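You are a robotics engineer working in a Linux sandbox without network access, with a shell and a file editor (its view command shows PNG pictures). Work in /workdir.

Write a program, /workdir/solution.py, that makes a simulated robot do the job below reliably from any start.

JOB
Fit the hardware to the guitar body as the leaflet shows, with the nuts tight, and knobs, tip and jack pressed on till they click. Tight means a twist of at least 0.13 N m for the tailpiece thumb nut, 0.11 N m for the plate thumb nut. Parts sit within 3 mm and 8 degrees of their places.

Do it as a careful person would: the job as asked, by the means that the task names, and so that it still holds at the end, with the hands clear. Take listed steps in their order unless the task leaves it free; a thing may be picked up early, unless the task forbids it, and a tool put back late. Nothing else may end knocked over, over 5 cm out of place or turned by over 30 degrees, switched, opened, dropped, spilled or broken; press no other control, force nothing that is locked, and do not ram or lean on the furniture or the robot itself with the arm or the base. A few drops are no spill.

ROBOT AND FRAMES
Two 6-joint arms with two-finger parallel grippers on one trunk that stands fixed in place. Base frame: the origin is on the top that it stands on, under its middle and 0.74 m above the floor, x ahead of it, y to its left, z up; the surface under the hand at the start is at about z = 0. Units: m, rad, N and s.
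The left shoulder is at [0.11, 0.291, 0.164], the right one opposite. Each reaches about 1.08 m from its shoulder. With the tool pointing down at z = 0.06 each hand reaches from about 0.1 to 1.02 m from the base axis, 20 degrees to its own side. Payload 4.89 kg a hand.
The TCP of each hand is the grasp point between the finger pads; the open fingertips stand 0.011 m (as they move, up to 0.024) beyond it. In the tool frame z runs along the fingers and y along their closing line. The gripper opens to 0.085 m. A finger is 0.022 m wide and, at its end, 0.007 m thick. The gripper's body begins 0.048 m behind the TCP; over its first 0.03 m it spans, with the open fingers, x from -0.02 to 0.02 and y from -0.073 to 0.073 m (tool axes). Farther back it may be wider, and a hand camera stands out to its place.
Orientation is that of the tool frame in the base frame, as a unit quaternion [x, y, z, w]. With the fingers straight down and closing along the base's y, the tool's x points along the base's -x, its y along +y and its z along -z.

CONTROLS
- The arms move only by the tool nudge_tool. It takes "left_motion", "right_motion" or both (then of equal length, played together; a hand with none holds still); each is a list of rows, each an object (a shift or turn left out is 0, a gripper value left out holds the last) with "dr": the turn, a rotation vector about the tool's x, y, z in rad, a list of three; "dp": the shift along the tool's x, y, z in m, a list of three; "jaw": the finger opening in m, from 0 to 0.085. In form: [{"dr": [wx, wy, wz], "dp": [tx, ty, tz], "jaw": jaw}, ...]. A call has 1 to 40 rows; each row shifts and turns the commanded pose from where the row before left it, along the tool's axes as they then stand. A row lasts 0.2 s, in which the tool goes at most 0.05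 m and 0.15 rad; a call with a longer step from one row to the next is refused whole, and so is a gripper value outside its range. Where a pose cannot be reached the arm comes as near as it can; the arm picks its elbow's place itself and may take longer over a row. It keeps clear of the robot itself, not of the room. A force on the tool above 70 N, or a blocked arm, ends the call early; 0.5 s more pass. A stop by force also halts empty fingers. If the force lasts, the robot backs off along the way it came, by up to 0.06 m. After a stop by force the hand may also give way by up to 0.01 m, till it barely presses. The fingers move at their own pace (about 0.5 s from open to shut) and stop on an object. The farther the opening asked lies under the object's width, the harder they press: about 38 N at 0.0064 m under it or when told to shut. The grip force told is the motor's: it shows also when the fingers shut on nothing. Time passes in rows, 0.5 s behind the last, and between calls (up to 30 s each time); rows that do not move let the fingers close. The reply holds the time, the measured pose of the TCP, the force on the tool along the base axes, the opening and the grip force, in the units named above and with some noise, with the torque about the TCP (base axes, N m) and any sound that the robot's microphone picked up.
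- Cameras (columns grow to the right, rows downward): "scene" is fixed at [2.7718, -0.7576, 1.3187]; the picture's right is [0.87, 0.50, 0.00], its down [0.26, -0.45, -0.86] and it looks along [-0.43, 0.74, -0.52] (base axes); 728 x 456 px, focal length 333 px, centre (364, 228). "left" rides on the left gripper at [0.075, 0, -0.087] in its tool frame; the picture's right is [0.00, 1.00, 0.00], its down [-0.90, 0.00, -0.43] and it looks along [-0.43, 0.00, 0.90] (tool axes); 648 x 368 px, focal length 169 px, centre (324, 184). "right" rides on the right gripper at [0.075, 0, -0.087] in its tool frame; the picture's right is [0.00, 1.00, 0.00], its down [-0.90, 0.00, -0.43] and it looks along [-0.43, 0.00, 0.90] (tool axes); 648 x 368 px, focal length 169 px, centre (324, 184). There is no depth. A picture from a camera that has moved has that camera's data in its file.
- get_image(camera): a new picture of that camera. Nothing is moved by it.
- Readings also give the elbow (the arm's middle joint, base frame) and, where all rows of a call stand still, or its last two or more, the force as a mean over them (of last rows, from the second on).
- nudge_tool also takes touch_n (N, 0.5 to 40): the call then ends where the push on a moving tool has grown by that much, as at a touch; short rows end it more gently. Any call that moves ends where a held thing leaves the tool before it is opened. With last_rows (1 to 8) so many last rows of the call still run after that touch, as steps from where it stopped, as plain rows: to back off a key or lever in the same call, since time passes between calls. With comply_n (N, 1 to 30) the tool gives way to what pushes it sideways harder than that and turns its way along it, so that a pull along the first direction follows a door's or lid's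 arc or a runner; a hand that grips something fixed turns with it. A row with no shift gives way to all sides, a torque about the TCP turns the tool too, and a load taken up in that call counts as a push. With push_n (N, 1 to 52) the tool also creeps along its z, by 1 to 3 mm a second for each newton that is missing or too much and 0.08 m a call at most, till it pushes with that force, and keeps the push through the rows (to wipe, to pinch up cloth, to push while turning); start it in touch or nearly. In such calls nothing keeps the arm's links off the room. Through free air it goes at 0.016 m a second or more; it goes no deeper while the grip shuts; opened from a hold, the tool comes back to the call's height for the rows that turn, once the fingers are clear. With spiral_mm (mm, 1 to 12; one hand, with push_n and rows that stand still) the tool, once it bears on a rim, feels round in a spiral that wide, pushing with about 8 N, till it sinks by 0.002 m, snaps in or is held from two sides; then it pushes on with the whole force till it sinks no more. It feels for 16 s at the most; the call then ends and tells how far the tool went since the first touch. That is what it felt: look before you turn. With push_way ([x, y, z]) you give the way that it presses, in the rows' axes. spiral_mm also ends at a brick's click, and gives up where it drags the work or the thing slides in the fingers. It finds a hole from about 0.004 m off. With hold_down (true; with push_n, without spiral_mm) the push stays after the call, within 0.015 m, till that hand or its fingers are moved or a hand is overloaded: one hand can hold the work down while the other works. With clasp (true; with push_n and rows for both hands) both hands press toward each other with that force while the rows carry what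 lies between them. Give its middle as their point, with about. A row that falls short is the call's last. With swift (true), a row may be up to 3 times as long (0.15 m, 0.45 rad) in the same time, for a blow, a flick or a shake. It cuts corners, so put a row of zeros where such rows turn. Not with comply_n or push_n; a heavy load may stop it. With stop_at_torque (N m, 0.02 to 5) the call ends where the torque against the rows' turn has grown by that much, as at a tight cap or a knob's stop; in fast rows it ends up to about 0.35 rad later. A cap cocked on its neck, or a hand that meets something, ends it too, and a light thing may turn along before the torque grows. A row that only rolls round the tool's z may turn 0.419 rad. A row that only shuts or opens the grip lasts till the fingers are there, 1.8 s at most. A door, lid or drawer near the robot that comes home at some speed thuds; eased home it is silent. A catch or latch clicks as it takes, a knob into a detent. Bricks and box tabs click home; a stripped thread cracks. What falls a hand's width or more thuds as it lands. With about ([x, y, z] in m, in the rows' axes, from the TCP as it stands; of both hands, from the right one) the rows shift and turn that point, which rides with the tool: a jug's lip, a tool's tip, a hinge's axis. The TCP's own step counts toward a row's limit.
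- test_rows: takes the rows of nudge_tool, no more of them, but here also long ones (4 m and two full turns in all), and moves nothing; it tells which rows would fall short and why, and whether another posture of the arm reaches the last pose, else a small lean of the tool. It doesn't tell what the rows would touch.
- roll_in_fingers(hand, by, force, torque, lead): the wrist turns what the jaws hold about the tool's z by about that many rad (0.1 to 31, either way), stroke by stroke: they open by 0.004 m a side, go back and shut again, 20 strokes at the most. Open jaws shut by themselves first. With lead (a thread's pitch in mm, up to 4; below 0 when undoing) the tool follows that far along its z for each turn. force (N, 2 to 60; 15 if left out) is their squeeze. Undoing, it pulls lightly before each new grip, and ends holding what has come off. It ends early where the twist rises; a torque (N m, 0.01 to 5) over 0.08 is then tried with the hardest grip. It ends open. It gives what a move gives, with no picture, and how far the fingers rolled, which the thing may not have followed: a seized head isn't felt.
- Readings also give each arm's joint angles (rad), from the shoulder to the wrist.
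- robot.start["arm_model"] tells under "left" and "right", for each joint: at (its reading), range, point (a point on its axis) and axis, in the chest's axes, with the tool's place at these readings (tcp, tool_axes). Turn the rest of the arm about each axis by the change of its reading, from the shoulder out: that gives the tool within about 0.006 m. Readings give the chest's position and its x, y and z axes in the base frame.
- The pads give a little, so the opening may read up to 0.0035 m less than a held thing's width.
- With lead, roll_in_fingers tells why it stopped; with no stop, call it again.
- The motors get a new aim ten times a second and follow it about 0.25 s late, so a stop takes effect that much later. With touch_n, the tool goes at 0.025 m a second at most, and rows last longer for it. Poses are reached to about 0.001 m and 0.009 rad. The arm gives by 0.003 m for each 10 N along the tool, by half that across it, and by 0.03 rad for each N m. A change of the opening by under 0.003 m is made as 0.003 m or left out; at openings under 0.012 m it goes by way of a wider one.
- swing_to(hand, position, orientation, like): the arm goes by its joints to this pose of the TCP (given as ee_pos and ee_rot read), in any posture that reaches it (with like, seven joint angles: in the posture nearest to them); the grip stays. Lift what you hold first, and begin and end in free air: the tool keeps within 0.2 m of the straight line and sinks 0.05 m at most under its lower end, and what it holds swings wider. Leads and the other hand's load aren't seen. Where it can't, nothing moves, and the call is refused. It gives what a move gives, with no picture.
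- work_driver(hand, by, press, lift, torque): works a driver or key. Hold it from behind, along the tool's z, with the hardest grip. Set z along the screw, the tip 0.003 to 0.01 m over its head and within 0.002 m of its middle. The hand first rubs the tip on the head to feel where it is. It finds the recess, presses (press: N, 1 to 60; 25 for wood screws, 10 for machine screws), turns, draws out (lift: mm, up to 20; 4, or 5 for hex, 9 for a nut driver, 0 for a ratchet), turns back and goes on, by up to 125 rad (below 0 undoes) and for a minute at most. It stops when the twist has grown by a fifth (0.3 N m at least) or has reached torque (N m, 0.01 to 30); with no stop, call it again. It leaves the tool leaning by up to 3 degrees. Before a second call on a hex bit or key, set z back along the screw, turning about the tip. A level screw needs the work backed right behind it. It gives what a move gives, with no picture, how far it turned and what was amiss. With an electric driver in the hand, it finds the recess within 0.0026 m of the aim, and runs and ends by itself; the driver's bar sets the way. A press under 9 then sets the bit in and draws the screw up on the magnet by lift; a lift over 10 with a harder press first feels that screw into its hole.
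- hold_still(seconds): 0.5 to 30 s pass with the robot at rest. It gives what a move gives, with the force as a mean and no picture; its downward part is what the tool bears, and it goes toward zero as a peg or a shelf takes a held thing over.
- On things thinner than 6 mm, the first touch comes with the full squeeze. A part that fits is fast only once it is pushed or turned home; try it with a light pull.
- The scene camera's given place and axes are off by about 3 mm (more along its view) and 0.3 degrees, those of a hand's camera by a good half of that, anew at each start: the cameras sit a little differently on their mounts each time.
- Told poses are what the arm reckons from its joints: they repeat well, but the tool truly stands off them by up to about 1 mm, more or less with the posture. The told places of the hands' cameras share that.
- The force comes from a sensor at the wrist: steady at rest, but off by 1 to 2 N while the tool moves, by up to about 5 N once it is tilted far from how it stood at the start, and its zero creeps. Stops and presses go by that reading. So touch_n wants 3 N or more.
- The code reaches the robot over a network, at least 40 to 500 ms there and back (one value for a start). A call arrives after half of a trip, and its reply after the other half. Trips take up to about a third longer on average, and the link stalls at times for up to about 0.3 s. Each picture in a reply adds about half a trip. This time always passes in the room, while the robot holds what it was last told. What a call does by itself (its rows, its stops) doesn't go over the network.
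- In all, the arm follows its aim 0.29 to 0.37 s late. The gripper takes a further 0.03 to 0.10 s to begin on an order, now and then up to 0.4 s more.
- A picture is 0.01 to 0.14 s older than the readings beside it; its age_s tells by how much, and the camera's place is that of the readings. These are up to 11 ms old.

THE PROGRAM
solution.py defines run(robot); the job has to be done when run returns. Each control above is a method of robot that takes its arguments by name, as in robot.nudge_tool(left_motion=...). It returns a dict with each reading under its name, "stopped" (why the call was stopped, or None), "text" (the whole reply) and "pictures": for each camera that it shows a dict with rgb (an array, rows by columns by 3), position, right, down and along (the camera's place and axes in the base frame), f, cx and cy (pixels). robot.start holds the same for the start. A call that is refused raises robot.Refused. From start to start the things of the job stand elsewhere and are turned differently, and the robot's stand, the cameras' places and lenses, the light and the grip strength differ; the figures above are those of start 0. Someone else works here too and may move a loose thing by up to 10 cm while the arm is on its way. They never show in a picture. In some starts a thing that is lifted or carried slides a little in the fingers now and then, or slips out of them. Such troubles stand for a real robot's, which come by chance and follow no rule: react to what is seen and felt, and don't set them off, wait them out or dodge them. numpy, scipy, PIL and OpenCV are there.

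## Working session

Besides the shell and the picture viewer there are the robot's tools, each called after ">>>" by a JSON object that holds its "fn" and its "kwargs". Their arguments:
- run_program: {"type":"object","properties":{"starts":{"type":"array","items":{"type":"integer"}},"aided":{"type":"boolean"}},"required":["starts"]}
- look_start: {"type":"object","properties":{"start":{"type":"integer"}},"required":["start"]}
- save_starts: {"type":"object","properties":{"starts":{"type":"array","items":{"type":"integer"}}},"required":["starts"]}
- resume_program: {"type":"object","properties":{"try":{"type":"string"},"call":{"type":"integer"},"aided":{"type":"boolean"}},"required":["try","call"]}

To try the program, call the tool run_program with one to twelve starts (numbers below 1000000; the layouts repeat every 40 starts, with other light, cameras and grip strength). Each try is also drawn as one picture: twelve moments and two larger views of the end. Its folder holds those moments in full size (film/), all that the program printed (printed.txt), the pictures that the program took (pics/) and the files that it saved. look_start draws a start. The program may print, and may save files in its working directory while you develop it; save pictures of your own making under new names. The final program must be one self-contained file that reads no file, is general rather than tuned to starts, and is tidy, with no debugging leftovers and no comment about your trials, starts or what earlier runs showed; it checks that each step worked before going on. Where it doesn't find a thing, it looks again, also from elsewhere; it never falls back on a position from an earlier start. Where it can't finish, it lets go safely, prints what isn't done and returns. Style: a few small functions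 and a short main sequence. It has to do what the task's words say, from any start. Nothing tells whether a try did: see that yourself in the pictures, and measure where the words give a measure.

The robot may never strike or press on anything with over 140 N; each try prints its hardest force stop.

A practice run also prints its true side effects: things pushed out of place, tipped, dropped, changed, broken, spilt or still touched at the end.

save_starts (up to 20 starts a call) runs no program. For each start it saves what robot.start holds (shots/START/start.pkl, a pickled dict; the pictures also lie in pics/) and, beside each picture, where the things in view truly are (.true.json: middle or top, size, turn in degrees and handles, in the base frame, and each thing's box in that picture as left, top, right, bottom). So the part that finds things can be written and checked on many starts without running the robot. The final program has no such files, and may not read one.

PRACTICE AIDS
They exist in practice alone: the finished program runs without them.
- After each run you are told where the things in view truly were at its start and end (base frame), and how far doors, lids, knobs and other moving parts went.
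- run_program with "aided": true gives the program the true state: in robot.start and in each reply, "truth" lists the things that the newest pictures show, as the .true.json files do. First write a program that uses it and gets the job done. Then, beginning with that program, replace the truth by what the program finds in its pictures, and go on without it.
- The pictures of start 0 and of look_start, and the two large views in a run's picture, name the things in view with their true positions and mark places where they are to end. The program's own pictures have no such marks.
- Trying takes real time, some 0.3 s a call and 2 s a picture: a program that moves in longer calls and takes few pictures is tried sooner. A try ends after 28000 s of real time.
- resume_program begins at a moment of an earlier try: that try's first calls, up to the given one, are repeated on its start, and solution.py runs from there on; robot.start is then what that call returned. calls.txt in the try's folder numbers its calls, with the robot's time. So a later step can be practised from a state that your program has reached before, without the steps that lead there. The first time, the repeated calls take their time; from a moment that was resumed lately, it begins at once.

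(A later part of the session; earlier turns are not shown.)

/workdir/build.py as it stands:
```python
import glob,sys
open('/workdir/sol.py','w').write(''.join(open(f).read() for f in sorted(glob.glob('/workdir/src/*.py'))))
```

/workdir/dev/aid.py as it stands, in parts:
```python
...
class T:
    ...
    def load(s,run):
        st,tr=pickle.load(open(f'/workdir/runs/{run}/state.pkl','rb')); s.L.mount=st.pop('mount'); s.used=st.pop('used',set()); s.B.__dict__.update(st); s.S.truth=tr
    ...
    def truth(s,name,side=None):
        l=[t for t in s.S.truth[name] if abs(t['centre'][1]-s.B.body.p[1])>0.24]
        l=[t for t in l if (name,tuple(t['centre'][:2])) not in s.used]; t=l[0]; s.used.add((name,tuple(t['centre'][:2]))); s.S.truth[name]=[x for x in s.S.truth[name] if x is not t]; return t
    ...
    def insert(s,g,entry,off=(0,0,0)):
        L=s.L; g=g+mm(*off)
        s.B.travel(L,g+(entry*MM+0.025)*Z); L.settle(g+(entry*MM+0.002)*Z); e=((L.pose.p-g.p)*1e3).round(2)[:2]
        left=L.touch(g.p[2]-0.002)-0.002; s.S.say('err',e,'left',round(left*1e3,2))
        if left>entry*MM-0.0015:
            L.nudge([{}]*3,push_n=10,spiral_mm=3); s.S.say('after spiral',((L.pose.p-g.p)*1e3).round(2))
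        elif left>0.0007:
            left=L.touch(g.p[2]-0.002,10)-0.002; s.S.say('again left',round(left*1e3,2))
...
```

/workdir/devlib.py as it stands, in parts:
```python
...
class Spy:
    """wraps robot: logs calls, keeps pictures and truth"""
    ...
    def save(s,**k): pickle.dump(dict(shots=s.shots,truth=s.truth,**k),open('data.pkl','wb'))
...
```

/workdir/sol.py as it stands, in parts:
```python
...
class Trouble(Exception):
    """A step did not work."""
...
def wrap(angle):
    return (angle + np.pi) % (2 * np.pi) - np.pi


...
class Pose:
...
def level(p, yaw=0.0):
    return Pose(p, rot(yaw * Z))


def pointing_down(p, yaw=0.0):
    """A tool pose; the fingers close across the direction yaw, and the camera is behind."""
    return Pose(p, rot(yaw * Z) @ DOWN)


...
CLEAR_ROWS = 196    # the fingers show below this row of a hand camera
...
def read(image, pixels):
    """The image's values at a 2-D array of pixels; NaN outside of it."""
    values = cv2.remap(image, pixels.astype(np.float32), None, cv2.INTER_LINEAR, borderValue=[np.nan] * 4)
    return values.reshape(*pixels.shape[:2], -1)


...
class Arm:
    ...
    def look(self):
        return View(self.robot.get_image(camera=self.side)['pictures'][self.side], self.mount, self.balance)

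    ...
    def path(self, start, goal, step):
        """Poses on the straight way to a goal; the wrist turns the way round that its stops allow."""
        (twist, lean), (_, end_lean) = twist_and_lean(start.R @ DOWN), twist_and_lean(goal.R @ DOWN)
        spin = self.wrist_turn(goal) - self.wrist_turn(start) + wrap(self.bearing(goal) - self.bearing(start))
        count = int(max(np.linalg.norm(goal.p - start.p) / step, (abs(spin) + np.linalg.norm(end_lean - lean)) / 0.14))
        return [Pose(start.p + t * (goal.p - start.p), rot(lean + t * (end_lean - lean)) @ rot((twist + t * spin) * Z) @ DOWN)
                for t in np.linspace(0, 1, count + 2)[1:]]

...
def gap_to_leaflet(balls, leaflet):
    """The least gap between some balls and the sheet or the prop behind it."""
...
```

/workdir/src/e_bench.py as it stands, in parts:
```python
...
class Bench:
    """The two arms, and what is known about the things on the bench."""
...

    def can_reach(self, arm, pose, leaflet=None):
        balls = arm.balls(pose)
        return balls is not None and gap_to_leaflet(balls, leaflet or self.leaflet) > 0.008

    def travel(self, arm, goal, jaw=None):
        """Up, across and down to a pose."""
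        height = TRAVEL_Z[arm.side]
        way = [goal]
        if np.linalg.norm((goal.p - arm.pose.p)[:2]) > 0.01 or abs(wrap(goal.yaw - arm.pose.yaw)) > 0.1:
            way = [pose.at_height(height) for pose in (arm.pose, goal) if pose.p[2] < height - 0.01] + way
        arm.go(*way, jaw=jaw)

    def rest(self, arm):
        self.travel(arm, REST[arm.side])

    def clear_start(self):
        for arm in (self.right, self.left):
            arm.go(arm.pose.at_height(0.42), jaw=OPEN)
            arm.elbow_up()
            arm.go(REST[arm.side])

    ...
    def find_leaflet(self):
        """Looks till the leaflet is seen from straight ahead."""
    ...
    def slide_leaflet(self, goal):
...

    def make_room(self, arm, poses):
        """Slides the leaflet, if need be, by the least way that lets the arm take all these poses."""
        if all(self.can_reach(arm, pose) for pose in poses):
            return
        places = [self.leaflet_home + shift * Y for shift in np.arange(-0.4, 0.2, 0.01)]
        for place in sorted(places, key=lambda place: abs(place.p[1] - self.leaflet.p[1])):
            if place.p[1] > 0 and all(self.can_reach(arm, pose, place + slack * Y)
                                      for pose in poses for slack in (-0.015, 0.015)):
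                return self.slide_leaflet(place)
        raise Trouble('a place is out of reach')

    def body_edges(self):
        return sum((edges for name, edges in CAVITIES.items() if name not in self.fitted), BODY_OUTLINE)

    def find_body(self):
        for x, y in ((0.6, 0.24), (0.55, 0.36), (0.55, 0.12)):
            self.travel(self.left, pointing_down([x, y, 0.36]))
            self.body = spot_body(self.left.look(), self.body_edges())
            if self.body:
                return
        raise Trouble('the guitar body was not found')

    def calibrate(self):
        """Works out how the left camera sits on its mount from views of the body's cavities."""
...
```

```bash
cd /workdir && python3 - <<'E'
import re
s=open('src/e_bench.py').read()
a=s.index('    def make_room'); b=s.index('    def body_edges')
s=s[:a]+'''    def choose(self, arm, options):
        """The first list of poses that the arm can take; the leaflet is slid aside if it is in the way of all."""
        for place in [self.leaflet] + [level([0.19, y, 0]) for y in (0.02, 0.08, 0.15, 0.22, 0.3)]:
            for poses in options:
                if all(self.can_reach(arm, pose, place, 0.008 if place is self.leaflet else 0.014) for pose in poses):
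                    if place is not self.leaflet:
                        self.slide_leaflet(place)
                    return poses
        raise Trouble(f'a place is out of reach of the {arm.side} arm')

'''+s[b:]
s=s.replace('''    def can_reach(self, arm, pose, leaflet=None):
        balls = arm.balls(pose)
        return balls is not None and gap_to_leaflet(balls, leaflet or self.leaflet) > 0.008
''','''    def can_reach(self, arm, pose, leaflet=None, gap=0.008):
        balls = arm.balls(pose)
        return balls is not None and gap_to_leaflet(balls, leaflet or self.leaflet) > gap
''')
open('src/e_bench.py','w').write(s)
E
python3 build.py
cat > solution.py <<'E'
import sys; sys.path.insert(0,'/workdir')
from devlib import *
import traceback
GREEN=['cream pickup','black pickup','pickup ring','tailpiece','guitar bridge']
BROWN=['control plate','bridge collar','tailpiece thumb nut','barrel jack','plate thumb nut','guitar knob','switch tip']
rng=np.random.default_rng(0)
def over(p,z,yaw): return pointing_down([p[0],p[1],z],yaw)@Pose([-0.075,0,0])
def run(robot):
    S=Spy(robot); B=Bench(S); L,R=B.left,B.right
    def shot(arm,pose,tag):
        B.travel(arm,pose); S.tag=tag; arm.look()
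    def close(arm,name,z):
        for t in list(S.truth.get(name,[])):
            c=np.array(t['centre'])+rng.normal(0,0.003,3)
            long=name in GREEN or name=='control plate'
            if long: yaw=np.radians(t['yaw']+(90 if name=='control plate' else 0))
            elif 30<t['tilt']<150:
                yaw=0; print(name,t)
            else: yaw=0
            yaws=sorted([wrap(yaw),wrap(yaw+np.pi)],key=abs)
            try:
                poses=B.choose(arm,[[over(c,z,a)@Pose(s*np.array([0.025,0.05,0])+[0.01,0,0]) for s in (1,-1)] for a in yaws])
            except Trouble as e: print(name,e); continue
            for p in poses: shot(arm,p,'close '+name)
            if not long and 30<t['tilt']<150:
                for a in (-1.05,1.05):
                    for s in (1,-1):
                        p=over(c,z,a)@Pose(s*np.array([0.025,0.05,0])+[0.01,0,0])
                        if B.can_reach(arm,p): shot(arm,p,'more '+name)
    try:
        B.clear_start(); S.tag='leaflet'; B.find_leaflet(); S.tag='body'; B.find_body(); S.tag='calib'; print('calib',B.calibrate(),B.leaflet.p,B.body.p)
        B.rest(L); y=B.body.p[1]
        shot(R,pointing_down([0.6,y-0.2,0.36]),'white')
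        for x,dy in ((0.38,-0.3),(0.54,-0.3),(0.7,-0.3),(0.7,-0.46),(0.54,-0.46),(0.38,-0.46)):
            p=over([x,y+dy],0.2,0)
            if B.can_reach(R,p): shot(R,p,'gsurvey')
            else: print('skip',x,dy)
        for n in GREEN: close(R,n,0.13)
        B.rest(R); S.tag='leaflet'
        ps=[over([x,y+dy],0.16,0) for x,dy in ((0.38,0.28),(0.54,0.28),(0.7,0.28),(0.7,0.42),(0.54,0.42),(0.38,0.42))]
        for p in B.choose(L,[ps]): shot(L,p,'bsurvey')
        for n in BROWN: close(L,n,0.08)
        S.tag='leaflet'; B.slide_leaflet(B.leaflet_home); B.rest(L)
    except Trouble as e: print('TROUBLE',e)
    except Exception as e: print(traceback.format_exc()[-600:])
    finally:
        for s in S.shots: s['rgb']=s['rgb'][:CLEAR_ROWS].copy()
        S.save(); print({k:len(v) for k,v in S.truth.items() if k in GREEN+BROWN and len(v)!={'pickup ring':2,'bridge collar':2,'tailpiece thumb nut':2,'plate thumb nut':2,'guitar knob':3}.get(k,1)},[k for k in GREEN+BROWN if k not in S.truth])
E
```

```text
(no output)
```

>>> {"fn": "run_program", "kwargs": {"starts": [5,10,12,17,19,22,30,36,38,39,14,25], "aided": true}}

```text
start 5: the program ran to its end; ended at 233 s after 151 calls; force stops 0; side effects: none; picture: runs/027_start5/film.png
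truly, at the start (base frame, m): bare guitar body middle [0.568, 0.32, 0.034], turned 90.0 degrees; cream pickup middle [0.71, 0.044, 0.023], turned -100.0 degrees; pickup ring middle [0.546, 0.021, 0.013], turned 26.0 degrees; black pickup middle [0.622, 0.011, 0.023], turned 180.0 degrees; pickup ring middle [0.408, 0.021, 0.013], turned 11.0 degrees; guitar bridge middle [0.743, -0.137, 0.007], turned -59.0 degrees; tailpiece middle [0.407, -0.097, 0.016], turned -147.0 degrees; control plate middle [0.57, 0.608, 0.024], turned 180.0 degrees; bridge collar middle [0.64, 0.681, 0.013], turned 158.0 degrees; bridge collar middle [0.724, 0.748, 0.013], turned -162.0 degrees; tailpiece thumb nut middle [0.587, 0.706, 0.015], turned 165.0 degrees; tailpiece thumb nut middle [0.696, 0.608, 0.015], turned 52.0 degrees; barrel jack middle [0.612, 0.822, 0.009], turned -54.0 degrees; plate thumb nut middle [0.597, 0.672, 0.014], turned 90.0 degrees; plate thumb nut middle [0.526, 0.679, 0.014], turned 62.0 degrees; guitar knob middle [0.668, 0.745, 0.018], turned 94.0 degrees
truly, at the end (base frame, m): bare guitar body middle [0.568, 0.32, 0.034], turned 90.0 degrees; cream pickup middle [0.71, 0.044, 0.023], turned -100.0 degrees; pickup ring middle [0.546, 0.021, 0.013], turned 26.0 degrees; black pickup middle [0.622, 0.011, 0.023], turned 180.0 degrees; pickup ring middle [0.408, 0.021, 0.013], turned 11.0 degrees; guitar bridge middle [0.743, -0.137, 0.007], turned -59.0 degrees; tailpiece middle [0.407, -0.097, 0.016], turned -147.0 degrees; control plate middle [0.57, 0.608, 0.024], turned 180.0 degrees; tailpiece thumb nut middle [0.587, 0.706, 0.015], turned 165.0 degrees; barrel jack middle [0.612, 0.822, 0.009], turned -54.0 degrees; plate thumb nut middle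 [0.597, 0.672, 0.014], turned 90.0 degrees; plate thumb nut middle [0.526, 0.679, 0.014], turned 62.0 degrees; guitar knob middle [0.668, 0.745, 0.018], turned 94.0 degrees; guitar knob middle [0.544, 0.73, 0.018], turned 90.0 degrees; guitar knob middle [0.626, 0.727, 0.018], turned 68.0 degrees; switch tip middle [0.491, 0.73, 0.018], turned 90.0 degrees
calib True [0.1925 0.2565 0.    ] [0.5683 0.3444 0.0435]
barrel jack {'name': 'barrel jack', 'centre': [0.612, 0.822, 0.009], 'size': [0.021, 0.021, 0.021], 'yaw': -54.0, 'tilt': 75, 'foot_top_z': [-0.007, 0.025]}
{} []

start 10: the program ran to its end; ended at 242 s after 159 calls; force stops 0; side effects: none; picture: runs/027_start10/film.png
truly, at the start (base frame, m): bare guitar body middle [0.628, 0.227, 0.034], turned 91.0 degrees; cream pickup middle [0.445, -0.222, 0.02], turned -180.0 degrees; pickup ring middle [0.584, -0.089, 0.013], turned -180.0 degrees; black pickup middle [0.672, -0.089, 0.023], turned -180.0 degrees; pickup ring middle [0.498, -0.089, 0.013], turned -180.0 degrees; guitar bridge middle [0.726, -0.155, 0.016], turned -93.0 degrees; tailpiece middle [0.55, -0.188, 0.016], turned 90.0 degrees; control plate middle [0.62, 0.508, 0.024], turned -180.0 degrees; tailpiece thumb nut middle [0.7, 0.572, 0.015], turned 90.0 degrees; tailpiece thumb nut middle [0.7, 0.63, 0.015], turned 90.0 degrees; barrel jack middle [0.557, 0.678, 0.009], turned 168.0 degrees; guitar knob middle [0.603, 0.562, 0.018], turned -142.0 degrees; guitar knob middle [0.594, 0.63, 0.018], turned 90.0 degrees; guitar knob middle [0.541, 0.572, 0.018], turned 90.0 degrees; green parts board middle [0.62, -0.125, 0.005], turned 90.0 degrees; green band t-shirt middle [0.461, -0.394, 0.046], its own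 corners (two of the hem, then the upper outer ends) [[0.363, -0.351, 0.002], [0.395, -0.37, 0.001], [0.365, -0.434, 0.03], [0.365, -0.419, 0.004]], the middle of its top edge [0.52, -0.415, 0.079], 13% lying open
truly, at the end (base frame, m): bare guitar body middle [0.628, 0.227, 0.034], turned 91.0 degrees; cream pickup middle [0.445, -0.222, 0.02], turned -180.0 degrees; pickup ring middle [0.584, -0.089, 0.013], turned -180.0 degrees; black pickup middle [0.672, -0.089, 0.023], turned -180.0 degrees; pickup ring middle [0.498, -0.089, 0.013], turned -180.0 degrees; guitar bridge middle [0.726, -0.155, 0.016], turned -93.0 degrees; tailpiece middle [0.55, -0.188, 0.016], turned 90.0 degrees; control plate middle [0.62, 0.508, 0.024], turned -180.0 degrees; barrel jack middle [0.557, 0.678, 0.009], turned 168.0 degrees; plate thumb nut middle [0.647, 0.63, 0.014], turned 90.0 degrees; guitar knob middle [0.603, 0.562, 0.018], turned -142.0 degrees; guitar knob middle [0.594, 0.63, 0.018], turned 90.0 degrees; guitar knob middle [0.541, 0.572, 0.018], turned 90.0 degrees; switch tip middle [0.542, 0.603, 0.015], turned 95.0 degrees
calib True [0.23   0.2355 0.    ] [0.6263 0.2507 0.0435]
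barrel jack {'name': 'barrel jack', 'centre': [0.557, 0.678, 0.009], 'size': [0.021, 0.021, 0.021], 'yaw': 168.0, 'tilt': 75, 'foot_top_z': [-0.007, 0.025]}
switch tip {'name': 'switch tip', 'centre': [0.542, 0.603, 0.015], 'size': [0.012, 0.012, 0.017], 'yaw': 95.0, 'tilt': 90, 'foot_top_z': [0.009, 0.021]}
{} []

start 12: the program ran to its end; ended at 246 s after 151 calls; force stops 0; side effects: none; picture: runs/027_start12/film.png
truly, at the start (base frame, m): bare guitar body middle [0.628, 0.221, 0.034], turned 93.0 degrees; cream pickup middle [0.761, -0.129, 0.023], turned -78.0 degrees; pickup ring middle [0.589, -0.098, 0.013], turned -177.0 degrees; black pickup middle [0.677, -0.094, 0.023], turned -177.0 degrees; pickup ring middle [0.354, -0.05, 0.004], turned -179.0 degrees; guitar bridge middle [0.743, -0.226, 0.015], turned -144.0 degrees; tailpiece middle [0.594, -0.213, 0.016], turned -145.0 degrees; control plate middle [0.596, 0.507, 0.024], turned -177.0 degrees; tailpiece thumb nut middle [0.707, 0.634, 0.015], turned -122.0 degrees; tailpiece thumb nut middle [0.604, 0.557, 0.015], turned 109.0 degrees; barrel jack middle [0.435, 0.62, 0.009], turned -131.0 degrees; plate thumb nut middle [0.737, 0.533, 0.014], turned -38.0 degrees; plate thumb nut middle [0.645, 0.555, 0.014], turned -57.0 degrees; guitar knob middle [0.654, 0.635, 0.018], turned 160.0 degrees; guitar knob middle [0.594, 0.63, 0.018], turned 90.0 degrees; guitar knob middle [0.666, 0.596, 0.018], turned 100.0 degrees
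truly, at the end (base frame, m): bare guitar body middle [0.628, 0.221, 0.034], turned 93.0 degrees; cream pickup middle [0.761, -0.129, 0.023], turned -78.0 degrees; pickup ring middle [0.589, -0.098, 0.013], turned -177.0 degrees; black pickup middle [0.677, -0.094, 0.023], turned -177.0 degrees; pickup ring middle [0.383, -0.128, 0.004], turned -152.0 degrees; guitar bridge middle [0.743, -0.226, 0.015], turned -144.0 degrees; tailpiece middle [0.594, -0.213, 0.016], turned -145.0 degrees; control plate middle [0.596, 0.507, 0.024], turned -177.0 degrees; tailpiece thumb nut middle [0.604, 0.557, 0.015], turned 109.0 degrees; barrel jack middle [0.435, 0.62, 0.009], turned -131.0 degrees; guitar knob middle [0.654, 0.635, 0.018], turned 160.0 degrees; guitar knob middle [0.594, 0.63, 0.018], turned 90.0 degrees
truly, parts that move: brown mailer right outer wall turns from 90 (shut) to 0 (open) degrees: 0 at the start, 0 to 0 on the way, 0 at the end; brown mailer right inner wall turns from 90 (shut) to 0 (open) degrees: 0 at the start, 0 to 0 on the way, 0 at the end; brown mailer front wall turns from 90 (shut) to 0 (open) degrees: 0 at the start, 0 to 0 on the way, 0 at the end; brown mailer back wall turns from 90 (shut) to 0 (open) degrees: -0 at the start, -0 to -0 on the way, -0 at the end; brown mailer lid turns from 90 (shut) to 0 (open) degrees: -0 at the start, -0 to -0 on the way, -0 at the end
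calib True [0.2225 0.2485 0.    ] [0.627  0.2461 0.0435]
barrel jack {'name': 'barrel jack', 'centre': [0.435, 0.62, 0.009], 'size': [0.021, 0.021, 0.021], 'yaw': -131.0, 'tilt': 75, 'foot_top_z': [-0.007, 0.025]}
{'pickup ring': 3} []

start 17: the program ran to its end; ended at 302 s after 159 calls; force stops 0; side effects: none; picture: runs/027_start17/film.png
truly, at the start (base frame, m): bare guitar body middle [0.579, 0.278, 0.034], turned 89.0 degrees; cream pickup middle [0.732, -0.02, 0.023], turned -23.0 degrees; pickup ring middle [0.532, -0.038, 0.013], turned -180.0 degrees; black pickup middle [0.595, -0.014, 0.023], turned 170.0 degrees; pickup ring middle [0.392, -0.02, 0.012], turned 60.0 degrees; guitar bridge middle [0.716, -0.176, 0.015], turned -180.0 degrees; tailpiece middle [0.635, -0.12, 0.016], turned 55.0 degrees; control plate middle [0.57, 0.558, 0.024], turned -180.0 degrees; bridge collar middle [0.724, 0.61, 0.013], turned -60.0 degrees; bridge collar middle [0.495, 0.666, 0.013], turned 121.0 degrees; tailpiece thumb nut middle [0.546, 0.702, 0.015], turned -122.0 degrees; tailpiece thumb nut middle [0.65, 0.68, 0.015], turned 90.0 degrees; barrel jack middle [0.468, 0.727, 0.009], turned 149.0 degrees; plate thumb nut middle [0.659, 0.632, 0.014], turned -12.0 degrees; plate thumb nut middle [0.596, 0.597, 0.014], turned -107.0 degrees; guitar knob middle [0.532, 0.615, 0.018], turned 11.0 degrees
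truly, at the end (base frame, m): bare guitar body middle [0.579, 0.278, 0.034], turned 89.0 degrees; cream pickup middle [0.732, -0.02, 0.023], turned -23.0 degrees; pickup ring middle [0.532, -0.038, 0.013], turned -180.0 degrees; black pickup middle [0.595, -0.014, 0.023], turned 170.0 degrees; pickup ring middle [0.396, -0.024, 0.012], turned 76.0 degrees; guitar bridge middle [0.716, -0.176, 0.015], turned -180.0 degrees; tailpiece middle [0.635, -0.12, 0.016], turned 55.0 degrees; control plate middle [0.57, 0.558, 0.024], turned -180.0 degrees; bridge collar middle [0.495, 0.666, 0.013], turned 121.0 degrees; tailpiece thumb nut middle [0.546, 0.702, 0.015], turned -122.0 degrees; tailpiece thumb nut middle [0.65, 0.68, 0.015], turned 90.0 degrees; barrel jack middle [0.468, 0.727, 0.009], turned 149.0 degrees; plate thumb nut middle [0.659, 0.632, 0.014], turned -12.0 degrees; plate thumb nut middle [0.596, 0.597, 0.014], turned -107.0 degrees; guitar knob middle [0.532, 0.615, 0.018], turned 11.0 degrees; guitar knob middle [0.491, 0.622, 0.018], turned 90.0 degrees
calib True [0.1975 0.2535 0.    ] [0.5803 0.3033 0.0435]
barrel jack {'name': 'barrel jack', 'centre': [0.468, 0.727, 0.009], 'size': [0.021, 0.021, 0.021], 'yaw': 149.0, 'tilt': 75, 'foot_top_z': [-0.007, 0.025]}
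switch tip {'name': 'switch tip', 'centre': [0.534, 0.654, 0.015], 'size': [0.012, 0.012, 0.017], 'yaw': -50.0, 'tilt': 90, 'foot_top_z': [0.009, 0.021]}
{} []

start 19: the program ran to its end; ended at 252 s after 159 calls; force stops 0; side effects: none; picture: runs/027_start19/film.png
truly, at the start (base frame, m): bare guitar body middle [0.623, 0.219, 0.034], turned 88.0 degrees; cream pickup middle [0.75, -0.089, 0.023], turned -180.0 degrees; pickup ring middle [0.584, -0.089, 0.013], turned -180.0 degrees; black pickup middle [0.672, -0.089, 0.023], turned -180.0 degrees; pickup ring middle [0.498, -0.089, 0.013], turned -180.0 degrees; guitar bridge middle [0.678, -0.212, 0.016], turned 43.0 degrees; tailpiece middle [0.54, -0.207, 0.016], turned -20.0 degrees; control plate middle [0.735, 0.513, 0.024], turned 2.0 degrees; bridge collar middle [0.583, 0.583, 0.013], turned 167.0 degrees; tailpiece thumb nut middle [0.761, 0.641, 0.015], turned 40.0 degrees; tailpiece thumb nut middle [0.562, 0.516, 0.015], turned -64.0 degrees; barrel jack middle [0.442, 0.641, 0.009], turned -95.0 degrees; plate thumb nut middle [0.659, 0.566, 0.014], turned -145.0 degrees; guitar knob middle [0.618, 0.569, 0.018], turned -172.0 degrees; guitar knob middle [0.586, 0.622, 0.018], turned 78.0 degrees; guitar knob middle [0.541, 0.572, 0.018], turned 90.0 degrees
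truly, at the end (base frame, m): bare guitar body middle [0.623, 0.219, 0.034], turned 88.0 degrees; cream pickup middle [0.75, -0.089, 0.023], turned -180.0 degrees; pickup ring middle [0.584, -0.089, 0.013], turned -180.0 degrees; black pickup middle [0.672, -0.089, 0.023], turned -180.0 degrees; pickup ring middle [0.498, -0.089, 0.013], turned -180.0 degrees; guitar bridge middle [0.678, -0.212, 0.016], turned 43.0 degrees; tailpiece middle [0.54, -0.207, 0.016], turned -20.0 degrees; control plate middle [0.735, 0.513, 0.024], turned 2.0 degrees; barrel jack middle [0.442, 0.641, 0.009], turned -95.0 degrees; plate thumb nut middle [0.622, 0.645, 0.014], turned -76.0 degrees; guitar knob middle [0.586, 0.622, 0.018], turned 78.0 degrees; guitar knob middle [0.541, 0.572, 0.018], turned 90.0 degrees
calib True [0.234  0.2645 0.    ] [0.6235 0.2424 0.0435]
barrel jack {'name': 'barrel jack', 'centre': [0.442, 0.641, 0.009], 'size': [0.021, 0.021, 0.021], 'yaw': -95.0, 'tilt': 75, 'foot_top_z': [-0.007, 0.025]}
switch tip {'name': 'switch tip', 'centre': [0.602, 0.534, 0.015], 'size': [0.012, 0.012, 0.017], 'yaw': -40.0, 'tilt': 90, 'foot_top_z': [0.007, 0.022]}
{} []

start 22: the program ran to its end; ended at 288 s after 159 calls; force stops 0; side effects: none; picture: runs/027_start22/film.png
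truly, at the start (base frame, m): bare guitar body middle [0.62, 0.223, 0.034], turned 89.0 degrees; cream pickup middle [0.751, -0.14, 0.023], turned 92.0 degrees; pickup ring middle [0.589, -0.126, 0.013], turned -171.0 degrees; black pickup middle [0.653, -0.109, 0.023], turned 11.0 degrees; pickup ring middle [0.386, -0.067, 0.004], turned 160.0 degrees; guitar bridge middle [0.64, -0.213, 0.016], turned -79.0 degrees; tailpiece middle [0.477, -0.17, 0.016], turned -9.0 degrees; control plate middle [0.625, 0.516, 0.024], turned -180.0 degrees; tailpiece thumb nut middle [0.696, 0.612, 0.015], turned -15.0 degrees; tailpiece thumb nut middle [0.742, 0.598, 0.015], turned -110.0 degrees; barrel jack middle [0.47, 0.69, 0.009], turned 8.0 degrees; plate thumb nut middle [0.652, 0.58, 0.014], turned 90.0 degrees; guitar knob middle [0.615, 0.596, 0.018], turned -14.0 degrees; guitar knob middle [0.599, 0.638, 0.018], turned 90.0 degrees; guitar knob middle [0.555, 0.636, 0.018], turned -65.0 degrees; green parts board middle [0.631, -0.156, 0.005], turned 99.0 degrees
truly, at the end (base frame, m): bare guitar body middle [0.62, 0.223, 0.034], turned 89.0 degrees; cream pickup middle [0.751, -0.14, 0.023], turned 92.0 degrees; pickup ring middle [0.589, -0.126, 0.013], turned -171.0 degrees; black pickup middle [0.653, -0.109, 0.023], turned 11.0 degrees; pickup ring middle [0.386, -0.067, 0.004], turned 160.0 degrees; guitar bridge middle [0.64, -0.213, 0.016], turned -79.0 degrees; tailpiece middle [0.477, -0.17, 0.016], turned -9.0 degrees; control plate middle [0.625, 0.516, 0.024], turned -180.0 degrees; barrel jack middle [0.47, 0.69, 0.009], turned 8.0 degrees; guitar knob middle [0.615, 0.596, 0.018], turned -14.0 degrees; guitar knob middle [0.599, 0.638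, 0.018], turned 90.0 degrees; guitar knob middle [0.555, 0.636, 0.018], turned -65.0 degrees
calib True [0.2255 0.2815 0.    ] [0.6206 0.2475 0.0435]
barrel jack {'name': 'barrel jack', 'centre': [0.47, 0.69, 0.009], 'size': [0.021, 0.021, 0.021], 'yaw': 8.0, 'tilt': 75, 'foot_top_z': [-0.007, 0.025]}
switch tip {'name': 'switch tip', 'centre': [0.659, 0.633, 0.015], 'size': [0.012, 0.012, 0.017], 'yaw': -69.0, 'tilt': 90, 'foot_top_z': [0.009, 0.021]}
{} []

start 30: the program ran to its end; ended at 238 s after 159 calls; force stops 0; side effects: none; picture: runs/027_start30/film.png
truly, at the start (base frame, m): bare guitar body middle [0.607, 0.231, 0.034], turned 90.0 degrees; cream pickup middle [0.775, -0.082, 0.023], turned -95.0 degrees; pickup ring middle [0.581, -0.087, 0.013], turned -179.0 degrees; black pickup middle [0.669, -0.086, 0.023], turned -179.0 degrees; pickup ring middle [0.408, -0.088, 0.009], turned 117.0 degrees; guitar bridge middle [0.749, -0.188, 0.016], turned -39.0 degrees; tailpiece middle [0.48, -0.21, 0.016], turned 167.0 degrees; control plate middle [0.62, 0.508, 0.024], turned -180.0 degrees; tailpiece thumb nut middle [0.717, 0.586, 0.015], turned 161.0 degrees; barrel jack middle [0.525, 0.677, 0.009], turned 140.0 degrees; guitar knob middle [0.673, 0.593, 0.018], turned -42.0 degrees; guitar knob middle [0.612, 0.56, 0.018], turned -62.0 degrees; guitar leaflet middle [0.289, 0.248, 0.133], turned 101.0 degrees; green parts board middle [0.617, -0.122, 0.005], turned 91.0 degrees; green band t-shirt middle [0.461, -0.394, 0.046], its own corners (two of the hem, then the upper outer ends) [[0.363, -0.351, 0.002], [0.395, -0.37, 0.001], [0.365, -0.434, 0.03], [0.365, -0.419, 0.004]], the middle of its top edge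 [0.52, -0.415, 0.079], 13% lying open; pink jack plug middle [0.25, 0.596, 0.016], turned 178.0 degrees
truly, at the end (base frame, m): bare guitar body middle [0.607, 0.231, 0.034], turned 90.0 degrees; cream pickup middle [0.775, -0.082, 0.023], turned -95.0 degrees; pickup ring middle [0.581, -0.087, 0.013], turned -179.0 degrees; black pickup middle [0.669, -0.086, 0.023], turned -179.0 degrees; pickup ring middle [0.408, -0.103, 0.009], turned 135.0 degrees; guitar bridge middle [0.749, -0.188, 0.016], turned -39.0 degrees; tailpiece middle [0.48, -0.21, 0.016], turned 167.0 degrees; control plate middle [0.62, 0.508, 0.024], turned -180.0 degrees; tailpiece thumb nut middle [0.581, 0.654, 0.015], turned -107.0 degrees; barrel jack middle [0.525, 0.677, 0.009], turned 140.0 degrees; plate thumb nut middle [0.681, 0.652, 0.014], turned -170.0 degrees; guitar knob middle [0.612, 0.56, 0.018], turned -62.0 degrees; guitar knob middle [0.56, 0.604, 0.018], turned 12.0 degrees; switch tip middle [0.612, 0.618, 0.015], turned 170.0 degrees
calib True [0.235  0.2385 0.    ] [0.607  0.2541 0.0435]
barrel jack {'name': 'barrel jack', 'centre': [0.525, 0.677, 0.009], 'size': [0.021, 0.021, 0.021], 'yaw': 140.0, 'tilt': 75, 'foot_top_z': [-0.007, 0.025]}
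switch tip {'name': 'switch tip', 'centre': [0.612, 0.618, 0.015], 'size': [0.012, 0.012, 0.017], 'yaw': 170.0, 'tilt': 90, 'foot_top_z': [0.009, 0.021]}
{'pickup ring': 3} []

start 36: the program ran to its end; ended at 264 s after 159 calls; force stops 0; side effects: none; picture: runs/027_start36/film.png
truly, at the start (base frame, m): bare guitar body middle [0.587, 0.27, 0.034], turned 89.0 degrees; cream pickup middle [0.718, -0.074, 0.023], turned 135.0 degrees; pickup ring middle [0.54, -0.04, 0.013], turned 179.0 degrees; black pickup middle [0.628, -0.041, 0.023], turned 179.0 degrees; pickup ring middle [0.423, -0.042, 0.013], turned 113.0 degrees; guitar bridge middle [0.504, -0.182, 0.007], turned -86.0 degrees; tailpiece middle [0.504, -0.138, 0.016], turned 89.0 degrees; control plate middle [0.57, 0.558, 0.024], turned 180.0 degrees; bridge collar middle [0.606, 0.632, 0.013], turned 174.0 degrees; bridge collar middle [0.662, 0.677, 0.013], turned 164.0 degrees; tailpiece thumb nut middle [0.66, 0.63, 0.015], turned 20.0 degrees; tailpiece thumb nut middle [0.699, 0.556, 0.015], turned 31.0 degrees; barrel jack middle [0.618, 0.737, 0.009], turned -1.0 degrees; plate thumb nut middle [0.542, 0.607, 0.014], turned -126.0 degrees; plate thumb nut middle [0.597, 0.68, 0.014], turned 90.0 degrees; guitar knob middle [0.509, 0.68, 0.018], turned 8.0 degrees
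truly, at the end (base frame, m): bare guitar body middle [0.587, 0.27, 0.034], turned 89.0 degrees; cream pickup middle [0.718, -0.074, 0.023], turned 135.0 degrees; pickup ring middle [0.54, -0.04, 0.013], turned 179.0 degrees; black pickup middle [0.628, -0.041, 0.023], turned 179.0 degrees; pickup ring middle [0.423, -0.042, 0.013], turned 113.0 degrees; guitar bridge middle [0.504, -0.182, 0.007], turned -86.0 degrees; tailpiece middle [0.504, -0.138, 0.016], turned 89.0 degrees; control plate middle [0.57, 0.558, 0.024], turned 180.0 degrees; barrel jack middle [0.618, 0.737, 0.009], turned -1.0 degrees; plate thumb nut middle [0.542, 0.607, 0.014], turned -126.0 degrees; plate thumb nut middle [0.597, 0.68, 0.014], turned 90.0 degrees; guitar knob middle [0.509, 0.68, 0.018], turned 8.0 degrees; guitar knob middle [0.562, 0.697, 0.018], turned -90.0 degrees
calib True [0.2055 0.2915 0.    ] [0.5873 0.2957 0.0435]
barrel jack {'name': 'barrel jack', 'centre': [0.618, 0.737, 0.009], 'size': [0.021, 0.021, 0.021], 'yaw': -1.0, 'tilt': 75, 'foot_top_z': [-0.007, 0.025]}
switch tip {'name': 'switch tip', 'centre': [0.631, 0.679, 0.015], 'size': [0.012, 0.012, 0.017], 'yaw': 59.0, 'tilt': 90, 'foot_top_z': [0.009, 0.021]}
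{} []

start 38: the program ran to its end; ended at 272 s after 154 calls; force stops 0; side effects: none; picture: runs/027_start38/film.png
truly, at the start (base frame, m): bare guitar body middle [0.617, 0.327, 0.034], turned 91.0 degrees; cream pickup middle [0.778, -0.037, 0.023], turned 25.0 degrees; pickup ring middle [0.584, 0.011, 0.013], turned -180.0 degrees; black pickup middle [0.672, 0.011, 0.023], turned 180.0 degrees; pickup ring middle [0.328, 0.06, 0.004], turned -45.0 degrees; guitar bridge middle [0.676, -0.105, 0.016], turned 140.0 degrees; tailpiece middle [0.55, -0.088, 0.016], turned 90.0 degrees; control plate middle [0.62, 0.608, 0.024], turned 180.0 degrees; tailpiece thumb nut middle [0.556, 0.748, 0.015], turned 131.0 degrees; barrel jack middle [0.664, 0.792, 0.009], turned -173.0 degrees; plate thumb nut middle [0.634, 0.672, 0.014], turned 139.0 degrees; plate thumb nut middle [0.595, 0.721, 0.014], turned -90.0 degrees; guitar knob middle [0.579, 0.684, 0.018], turned -75.0 degrees; guitar knob middle [0.742, 0.664, 0.018], turned 145.0 degrees; guitar knob middle [0.541, 0.672, 0.018], turned 90.0 degrees; green band t-shirt middle [0.461, -0.294, 0.046], its own corners (two of the hem, then the upper outer ends) [[0.363, -0.251, 0.002], [0.395, -0.27, 0.001], [0.365, -0.334, 0.03], [0.365, -0.319, 0.004]], the middle of its top edge [0.52, -0.315, 0.079], 13% lying open
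truly, at the end (base frame, m): bare guitar body middle [0.617, 0.327, 0.034], turned 91.0 degrees; cream pickup middle [0.778, -0.037, 0.023], turned 25.0 degrees; pickup ring middle [0.584, 0.011, 0.013], turned -180.0 degrees; black pickup middle [0.672, 0.011, 0.023], turned 180.0 degrees; pickup ring middle [0.288, -0.22, 0.004], turned -92.0 degrees; guitar bridge middle [0.676, -0.105, 0.016], turned 140.0 degrees; tailpiece middle [0.55, -0.088, 0.016], turned 90.0 degrees; control plate middle [0.62, 0.608, 0.024], turned 180.0 degrees; bridge collar middle [0.698, 0.728, 0.013], turned -82.0 degrees; bridge collar middle [0.759, 0.752, 0.013], turned 61.0 degrees; tailpiece thumb nut middle [0.778, 0.713, 0.015], turned -41.0 degrees; tailpiece thumb nut middle [0.556, 0.748, 0.015], turned 131.0 degrees; barrel jack middle [0.664, 0.792, 0.009], turned -173.0 degrees; plate thumb nut middle [0.634, 0.672, 0.014], turned 139.0 degrees; plate thumb nut middle [0.595, 0.721, 0.014], turned -90.0 degrees; guitar knob middle [0.579, 0.684, 0.018], turned -75.0 degrees
calib True [0.224  0.3525 0.    ] [0.6164 0.3531 0.0435]
cream pickup a place is out of reach of the right arm
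barrel jack {'name': 'barrel jack', 'centre': [0.664, 0.792, 0.009], 'size': [0.021, 0.021, 0.021], 'yaw': -173.0, 'tilt': 75, 'foot_top_z': [-0.007, 0.025]}
switch tip {'name': 'switch tip', 'centre': [0.731, 0.628, 0.015], 'size': [0.012, 0.012, 0.017], 'yaw': -12.0, 'tilt': 90, 'foot_top_z': [0.009, 0.021]}
TROUBLE the left arm did not get there (out of reach)
{'pickup ring': 3} []

start 39: the program ran to its end; ended at 153 s after 87 calls; force stops 0; side effects: none; picture: runs/027_start39/film.png
truly, at the start (base frame, m): bare guitar body middle [0.569, 0.277, 0.034], turned 91.0 degrees; cream pickup middle [0.733, -0.018, 0.023], turned -91.0 degrees; pickup ring middle [0.534, -0.039, 0.013], turned 180.0 degrees; black pickup middle [0.605, -0.03, 0.023], turned 18.0 degrees; pickup ring middle [0.395, -0.028, 0.012], turned 108.0 degrees; guitar bridge middle [0.715, -0.167, 0.016], turned -88.0 degrees; tailpiece middle [0.409, -0.128, 0.016], turned 40.0 degrees; control plate middle [0.57, 0.558, 0.024], turned -180.0 degrees; tailpiece thumb nut middle [0.65, 0.622, 0.015], turned 90.0 degrees; tailpiece thumb nut middle [0.581, 0.655, 0.015], turned -165.0 degrees; barrel jack middle [0.413, 0.733, 0.009], turned -1.0 degrees; plate thumb nut middle [0.67, 0.659, 0.014], turned 168.0 degrees; plate thumb nut middle [0.615, 0.689, 0.014], turned 66.0 degrees; guitar knob middle [0.725, 0.669, 0.018], turned 95.0 degrees; guitar knob middle [0.544, 0.68, 0.018], turned 90.0 degrees; guitar knob middle [0.684, 0.572, 0.018], turned -89.0 degrees
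truly, at the end (base frame, m): bare guitar body middle [0.569, 0.277, 0.034], turned 91.0 degrees; cream pickup middle [0.733, -0.018, 0.023], turned -91.0 degrees; pickup ring middle [0.534, -0.039, 0.013], turned 180.0 degrees; black pickup middle [0.605, -0.03, 0.023], turned 18.0 degrees; pickup ring middle [0.395, -0.028, 0.012], turned 108.0 degrees; guitar bridge middle [0.715, -0.167, 0.016], turned -88.0 degrees; tailpiece middle [0.409, -0.128, 0.016], turned 41.0 degrees; control plate middle [0.57, 0.558, 0.024], turned -180.0 degrees; bridge collar middle [0.684, 0.69, 0.013], turned 177.0 degrees; tailpiece thumb nut middle [0.65, 0.622, 0.015], turned 90.0 degrees; tailpiece thumb nut middle [0.581, 0.655, 0.015], turned -165.0 degrees; barrel jack middle [0.413, 0.733, 0.009], turned -1.0 degrees; plate thumb nut middle [0.67, 0.659, 0.014], turned 168.0 degrees; plate thumb nut middle [0.615, 0.689, 0.014], turned 66.0 degrees; guitar knob middle [0.725, 0.669, 0.018], turned 95.0 degrees; guitar knob middle [0.544, 0.68, 0.018], turned 90.0 degrees
calib True [0.19   0.3345 0.    ] [0.5683 0.3014 0.0435]
TROUBLE the leaflet could not be slid
{} ['switch tip']

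start 14: the program ran to its end; ended at 259 s after 145 calls; force stops 0; side effects: none; picture: runs/027_start14/film.png
truly, at the start (base frame, m): bare guitar body middle [0.609, 0.267, 0.034], turned 90.0 degrees; cream pickup middle [0.749, -0.055, 0.023], turned 177.0 degrees; pickup ring middle [0.583, -0.047, 0.013], turned 177.0 degrees; black pickup middle [0.671, -0.051, 0.023], turned 177.0 degrees; pickup ring middle [0.498, -0.042, 0.013], turned 177.0 degrees; guitar bridge middle [0.719, -0.127, 0.016], turned -93.0 degrees; tailpiece middle [0.584, -0.157, 0.016], turned -42.0 degrees; control plate middle [0.605, 0.557, 0.024], turned -162.0 degrees; switch tip middle [0.542, 0.677, 0.018], turned 92.0 degrees; orange patch cord middle [0.381, 0.764, 0.012]; blue patch cord middle [0.307, 0.764, 0.012]; green band t-shirt middle [0.461, -0.344, 0.046], its own corners (two of the hem, then the upper outer ends) [[0.363, -0.301, 0.002], [0.395, -0.32, 0.001], [0.365, -0.384, 0.03], [0.365, -0.369, 0.004]], the middle of its top edge [0.52, -0.365, 0.079], 13% lying open; teal lead board middle [0.27, 0.725, 0.005], turned 90.0 degrees; yellow patch cord middle [0.159, 0.764, 0.012]; green parts board middle [0.618, -0.084, 0.005], turned 87.0 degrees; patch bay middle [0.56, -0.3, -0.156], turned 90.0 degrees
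truly, at the end (base frame, m): bare guitar body middle [0.609, 0.267, 0.034], turned 90.0 degrees; cream pickup middle [0.749, -0.055, 0.023], turned 177.0 degrees; pickup ring middle [0.583, -0.047, 0.013], turned 177.0 degrees; black pickup middle [0.671, -0.051, 0.023], turned 177.0 degrees; pickup ring middle [0.498, -0.042, 0.013], turned 177.0 degrees; guitar bridge middle [0.719, -0.127, 0.016], turned -93.0 degrees; tailpiece middle [0.584, -0.157, 0.016], turned -42.0 degrees; control plate middle [0.605, 0.557, 0.024], turned -162.0 degrees; plate thumb nut middle [0.587, 0.655, 0.014], turned -23.0 degrees; plate thumb nut middle [0.627, 0.68, 0.014], turned -73.0 degrees; guitar knob middle [0.597, 0.621, 0.018], turned 92.0 degrees; guitar knob middle [0.583, 0.703, 0.018], turned 152.0 degrees; guitar knob middle [0.544, 0.619, 0.018], turned 92.0 degrees
truly, parts that move: brown mailer front wall turns from 90 (shut) to 0 (open) degrees: 0 at the start, 0 to 0 on the way, 0 at the end
calib True [0.2305 0.2835 0.    ] [0.6091 0.2921 0.0435]
{} []

start 25: the program ran to its end; ended at 125 s after 71 calls; force stops 0; side effects: none; picture: runs/027_start25/film.png
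truly, at the start (base frame, m): bare guitar body middle [0.571, 0.326, 0.034], turned 92.0 degrees; cream pickup middle [0.739, -0.068, 0.022], turned 36.0 degrees; pickup ring middle [0.534, -0.008, 0.013], turned 179.0 degrees; black pickup middle [0.622, -0.009, 0.023], turned 179.0 degrees; pickup ring middle [0.393, 0.006, 0.011], turned -101.0 degrees; guitar bridge middle [0.4, -0.125, 0.016], turned 86.0 degrees; tailpiece middle [0.411, -0.079, 0.016], turned 86.0 degrees; control plate middle [0.57, 0.608, 0.024], turned 180.0 degrees; tailpiece thumb nut middle [0.635, 0.665, 0.015], turned 178.0 degrees; barrel jack middle [0.723, 0.602, 0.02], turned -150.0 degrees; guitar knob middle [0.669, 0.673, 0.018], turned -163.0 degrees; guitar knob middle [0.491, 0.672, 0.018], turned 90.0 degrees; switch tip middle [0.496, 0.706, 0.015], turned -108.0 degrees; guitar leaflet middle [0.267, 0.319, 0.133], turned 91.0 degrees; orange jack plug middle [0.348, 0.696, 0.016], turned 1.0 degrees; orange jack plug middle [0.314, 0.696, 0.016], turned 0.0 degrees
truly, at the end (base frame, m): bare guitar body middle [0.571, 0.326, 0.034], turned 92.0 degrees; cream pickup middle [0.739, -0.068, 0.022], turned 36.0 degrees; pickup ring middle [0.534, -0.008, 0.013], turned 179.0 degrees; black pickup middle [0.622, -0.009, 0.023], turned 179.0 degrees; pickup ring middle [0.389, -0.015, 0.01], turned -16.0 degrees; guitar bridge middle [0.4, -0.125, 0.016], turned 86.0 degrees; tailpiece middle [0.411, -0.08, 0.016], turned 89.0 degrees; control plate middle [0.57, 0.608, 0.024], turned 180.0 degrees; tailpiece thumb nut middle [0.635, 0.665, 0.015], turned 178.0 degrees; tailpiece thumb nut middle [0.65, 0.73, 0.015], turned 90.0 degrees; plate thumb nut middle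 [0.59, 0.684, 0.014], turned 64.0 degrees; plate thumb nut middle [0.597, 0.73, 0.014], turned 90.0 degrees; guitar knob middle [0.544, 0.672, 0.018], turned 90.0 degrees; guitar knob middle [0.491, 0.672, 0.018], turned 90.0 degrees; guitar leaflet middle [0.243, 0.04, 0.133], turned 91.0 degrees; green band t-shirt middle [0.411, -0.294, 0.046], its own corners (two of the hem, then the upper outer ends) [[0.313, -0.251, 0.002], [0.345, -0.27, 0.001], [0.315, -0.334, 0.03], [0.315, -0.319, 0.004]], the middle of its top edge [0.47, -0.315, 0.079], 13% lying open
truly, parts that move: brown mailer right outer wall turns from 90 (shut) to 0 (open) degrees: 0 at the start, 0 to 0 on the way, 0 at the end; brown mailer right inner wall turns from 90 (shut) to 0 (open) degrees: 0 at the start, 0 to 0 on the way, 0 at the end; brown mailer front wall turns from 90 (shut) to 0 (open) degrees: 0 at the start, 0 to 0 on the way, 0 at the end; brown mailer left front ear turns from 90 (shut) to 0 (open) degrees: -0 at the start, -0 to -0 on the way, -0 at the end
calib True [0.212  0.3175 0.    ] [0.57   0.3501 0.0435]
TROUBLE the left arm did not get there (out of reach)
{} []
```

```bash
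cd /workdir; for n in 25 38; do echo == $n; tail -7 runs/027_start$n/log.txt | cut -c1-250; done; echo == 39; tail -32 runs/027_start39/log.txt | cut -c1-170; python3 - <<'E'
import pickle
for n in (39,25,38,17,22):
    d=pickle.load(open(f'/workdir/runs/027_start{n}/data.pkl','rb'))
    print(n,[(t['centre'],t['yaw'],t['tilt']) for t in d['truth']['guitar leaflet']])
E
```

```text
== 25
65 picture 28 left leaflet
66 t114 nudge l [184.7 205.3 310.8] 90.7 [  0.1 -29.6] f [1.1 1.4 1.2] w60.5 g0   
67 t115 nudge l [218.1 205.8 250.1] 90.5 [  0.1 -29.3] f [0.8 1.  1.1] w60.5 g0   
68 t116 nudge l [217.9 205.6 250.5] 90.3 [  0.3 -29.6] f [-0.2  0.6  3.6] w2.8 g35   
69 t122 nudge l [194.9 -91.2 255.7] 90.5 [  0.1 -30. ] f [ 1.2  6.5 15.7] tq [-0.37 -0.03 -0.05] w3.1 g35   
70 t123 nudge l [194.8 -91.6 255.3] 90.5 [  0.1 -30. ] f [1.3 0.9 1.8] w59.9 g0   
71 t125 nudge l [276.4 -91.9 379.1] 89.5 [0.  0.6] f [-0.4 -0.2  0.2] w59.9 g0   
== 38
148 picture 66 left leaflet
149 t258 nudge l [149.5 -94.3 313.5] 89.3 [ -0.7 -29.2] f [-0.3 -0.3 -0.1] w60.1 g0   
150 t260 nudge l [183.4 -92.7 250. ] 89.0 [ -0.6 -29.3] f [ 0.  -0.6 -0.5] w60.1 g0   
151 t262 nudge l [183.3 -93.  251.5] 88.7 [ -0.7 -29.6] f [ 0.9 -0.4  3.3] w2.9 g28   
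152 t267 nudge l [234.6 242.5 257. ] 93.9 [  2.1 -29.5] f [-1.1 -4.5 11.1] w2.9 g28   
153 t269 nudge l [234.2 242.6 256.7] 93.9 [  2.2 -29.5] f [-0.1 -0.4 -0.5] w60.8 g0   
154 t272 nudge l [315.  243.5 380.9] 89.7 f [-0.3 -1.2 -0.1] w60.8 g0   
== 39
56 t88 nudge r [ 503.3 -109.9  130.2] 39.6 f [-0.1 -0.4  0.2] w85.1 g0   
57 picture 25 right close tailpiece
58 t92 nudge r [ 764.1 -206.3  130.7] -87.9 f [ 0.7 -0.1  0.7] w85.1 g0   
59 picture 26 right close guitar bridge
60 t95 nudge r [ 665.6 -259.9  129.3] -87.7 f [ 0.4 -0.4 -0.1] w85.1 g0   
61 picture 27 right close guitar bridge
62 t98 nudge r [ 448.  -698.8  400.9] -29.2 f [0.5 0.2 0.2] w85.1 g0   
63 t99 nudge r [ 449.8 -699.9  399.5] -28.4 f [ 0.  -0.4  0.8] w85.1 g0   
64 t101 nudge l [419.9 334.9 400.3] 0.0 [ 0.2 17.1] f [ 1.5 -0.9 -1.1] w85.1 g0   
65 picture 28 left leaflet
66 t107 nudge l [149.9 218.7 311.5] 83.0 [ -4.  -29.4] f [-3.7  0.8  2.3] tq [-0.05 -0.28  0.01] w60.3 g0   
67 t109 nudge l [184.6 214.  249.6] 82.9 [ -3.3 -29.2] f [-4.2  0.6  2.2] tq [-0.05 -0.37  0.05] w60.3 g0   
68 t110 nudge l [184.3 214.  250.6] 82.9 [ -3.4 -29.4] f [-4.3  1.   4.9] tq [-0.03 -0.43 -0.03] w3.0 g31   
69 t115 nudge l [195.9 -89.5 251. ] 90.0 [ -0.2 -29.4] f [-5.3  0.2  2.5] tq [-0.06 -0.46  0.15] w3.0 g32   
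70 t116 nudge l [195.8 -89.5 249.9] 90.0 [ -0.2 -29.4] f [-4.7  0.5  1.5] tq [-0.05 -0.46  0.03] w59.9 g0   
71 t118 nudge l [275.6 -89.9 379.5] 90.0 f [-1.1 -0.6 -0.1] w59.9 g0   
72 t122 nudge l [419.7  59.2 400.7] 0.0 [ 0.3 17.5] f [ 1.4 -0.9 -1.8] tq [ 0.08  0.27 -0.02] w85.1 g0   
73 picture 29 left leaflet
74 t128 nudge l [ 158.7 -109.6  310. ] 90.6 [  0.4 -29.7] f [-3.7  0.6  1.8] tq [-0.04 -0.33  0.  ] w59.9 g0   
75 t129 nudge l [ 191.6 -109.8  249.4] 90.6 [  0.4 -29.6] f [-4.5  0.3  1.7] tq [-0.03 -0.46  0.02] w59.9 g0   
76 t131 nudge l [ 191.8 -109.8  250.2] 90.4 [  0.4 -29.7] f [-3.2  0.6  3.1] tq [-0.04 -0.49 -0.17] w3.3 g32   
77 t132 nudge l [195.5 -90.  250.1] 89.9 [  0.1 -29.7] f [-5.1 -0.4  3.1] tq [ 0.28 -0.43  0.08] w3.0 g31   
78 t134 nudge l [195.7 -89.9 250. ] 90.0 [ -0.1 -29.4] f [-3.9  0.3  2.3] tq [-0.02 -0.34  0.03] w59.9 g0   
79 t136 nudge l [275.7 -89.4 379.4] 90.2 f [ 0.  -0.2 -0.5] w59.9 g0   
80 t139 nudge l [421.1  59.5 400.8] -0.5 [ 0.2 16.8] f [ 1.4 -1.1 -1.7] tq [ 0.11  0.27 -0.04] w84.7 g0   
81 picture 30 left leaflet
82 t145 nudge l [149.6 -66.1 312.3] 90.5 [  0.3 -29.3] f [-3.7  0.8  2.5] tq [-0.07 -0.29 -0.03] w59.9 g0   
83 t146 nudge l [184.  -64.7 249.4] 89.9 [  0.1 -29.6] f [-4.4  0.7  2. ] tq [-0.09 -0.43  0.01] w59.9 g0   
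84 t148 nudge l [183.9 -64.7 251.3] 89.4 [  0.1 -29.9] f [-3.5  1.1  6.4] tq [ 0.09 -0.46 -0.29] w3.3 g32   
85 t149 nudge l [195.4 -90.2 251.6] 90.3 [  0.4 -29.5] f [-5.6  1.2  2.6] tq [-0.09 -0.45  0.06] w3.0 g32   
86 t151 nudge l [195.5 -90.1 251.9] 90.3 [  0.3 -29.5] f [-4.3  1.3  2.2] tq [-0.13 -0.38 -0.03] w60.3 g0   
87 t153 nudge l [276.1 -89.2 380.9] 90.0 f [-0.8  0.2 -0.8] w60.3 g0   
39 [([0.25, 0.329, 0.133], 83.0, 0)]
25 [([0.267, 0.319, 0.133], 91.0, 0)]
38 [([0.281, 0.352, 0.133], 93.0, 0)]Traceback (most recent call last):
  File "<stdin>", line 4, in <module>
KeyError: 'guitar leaflet'
```

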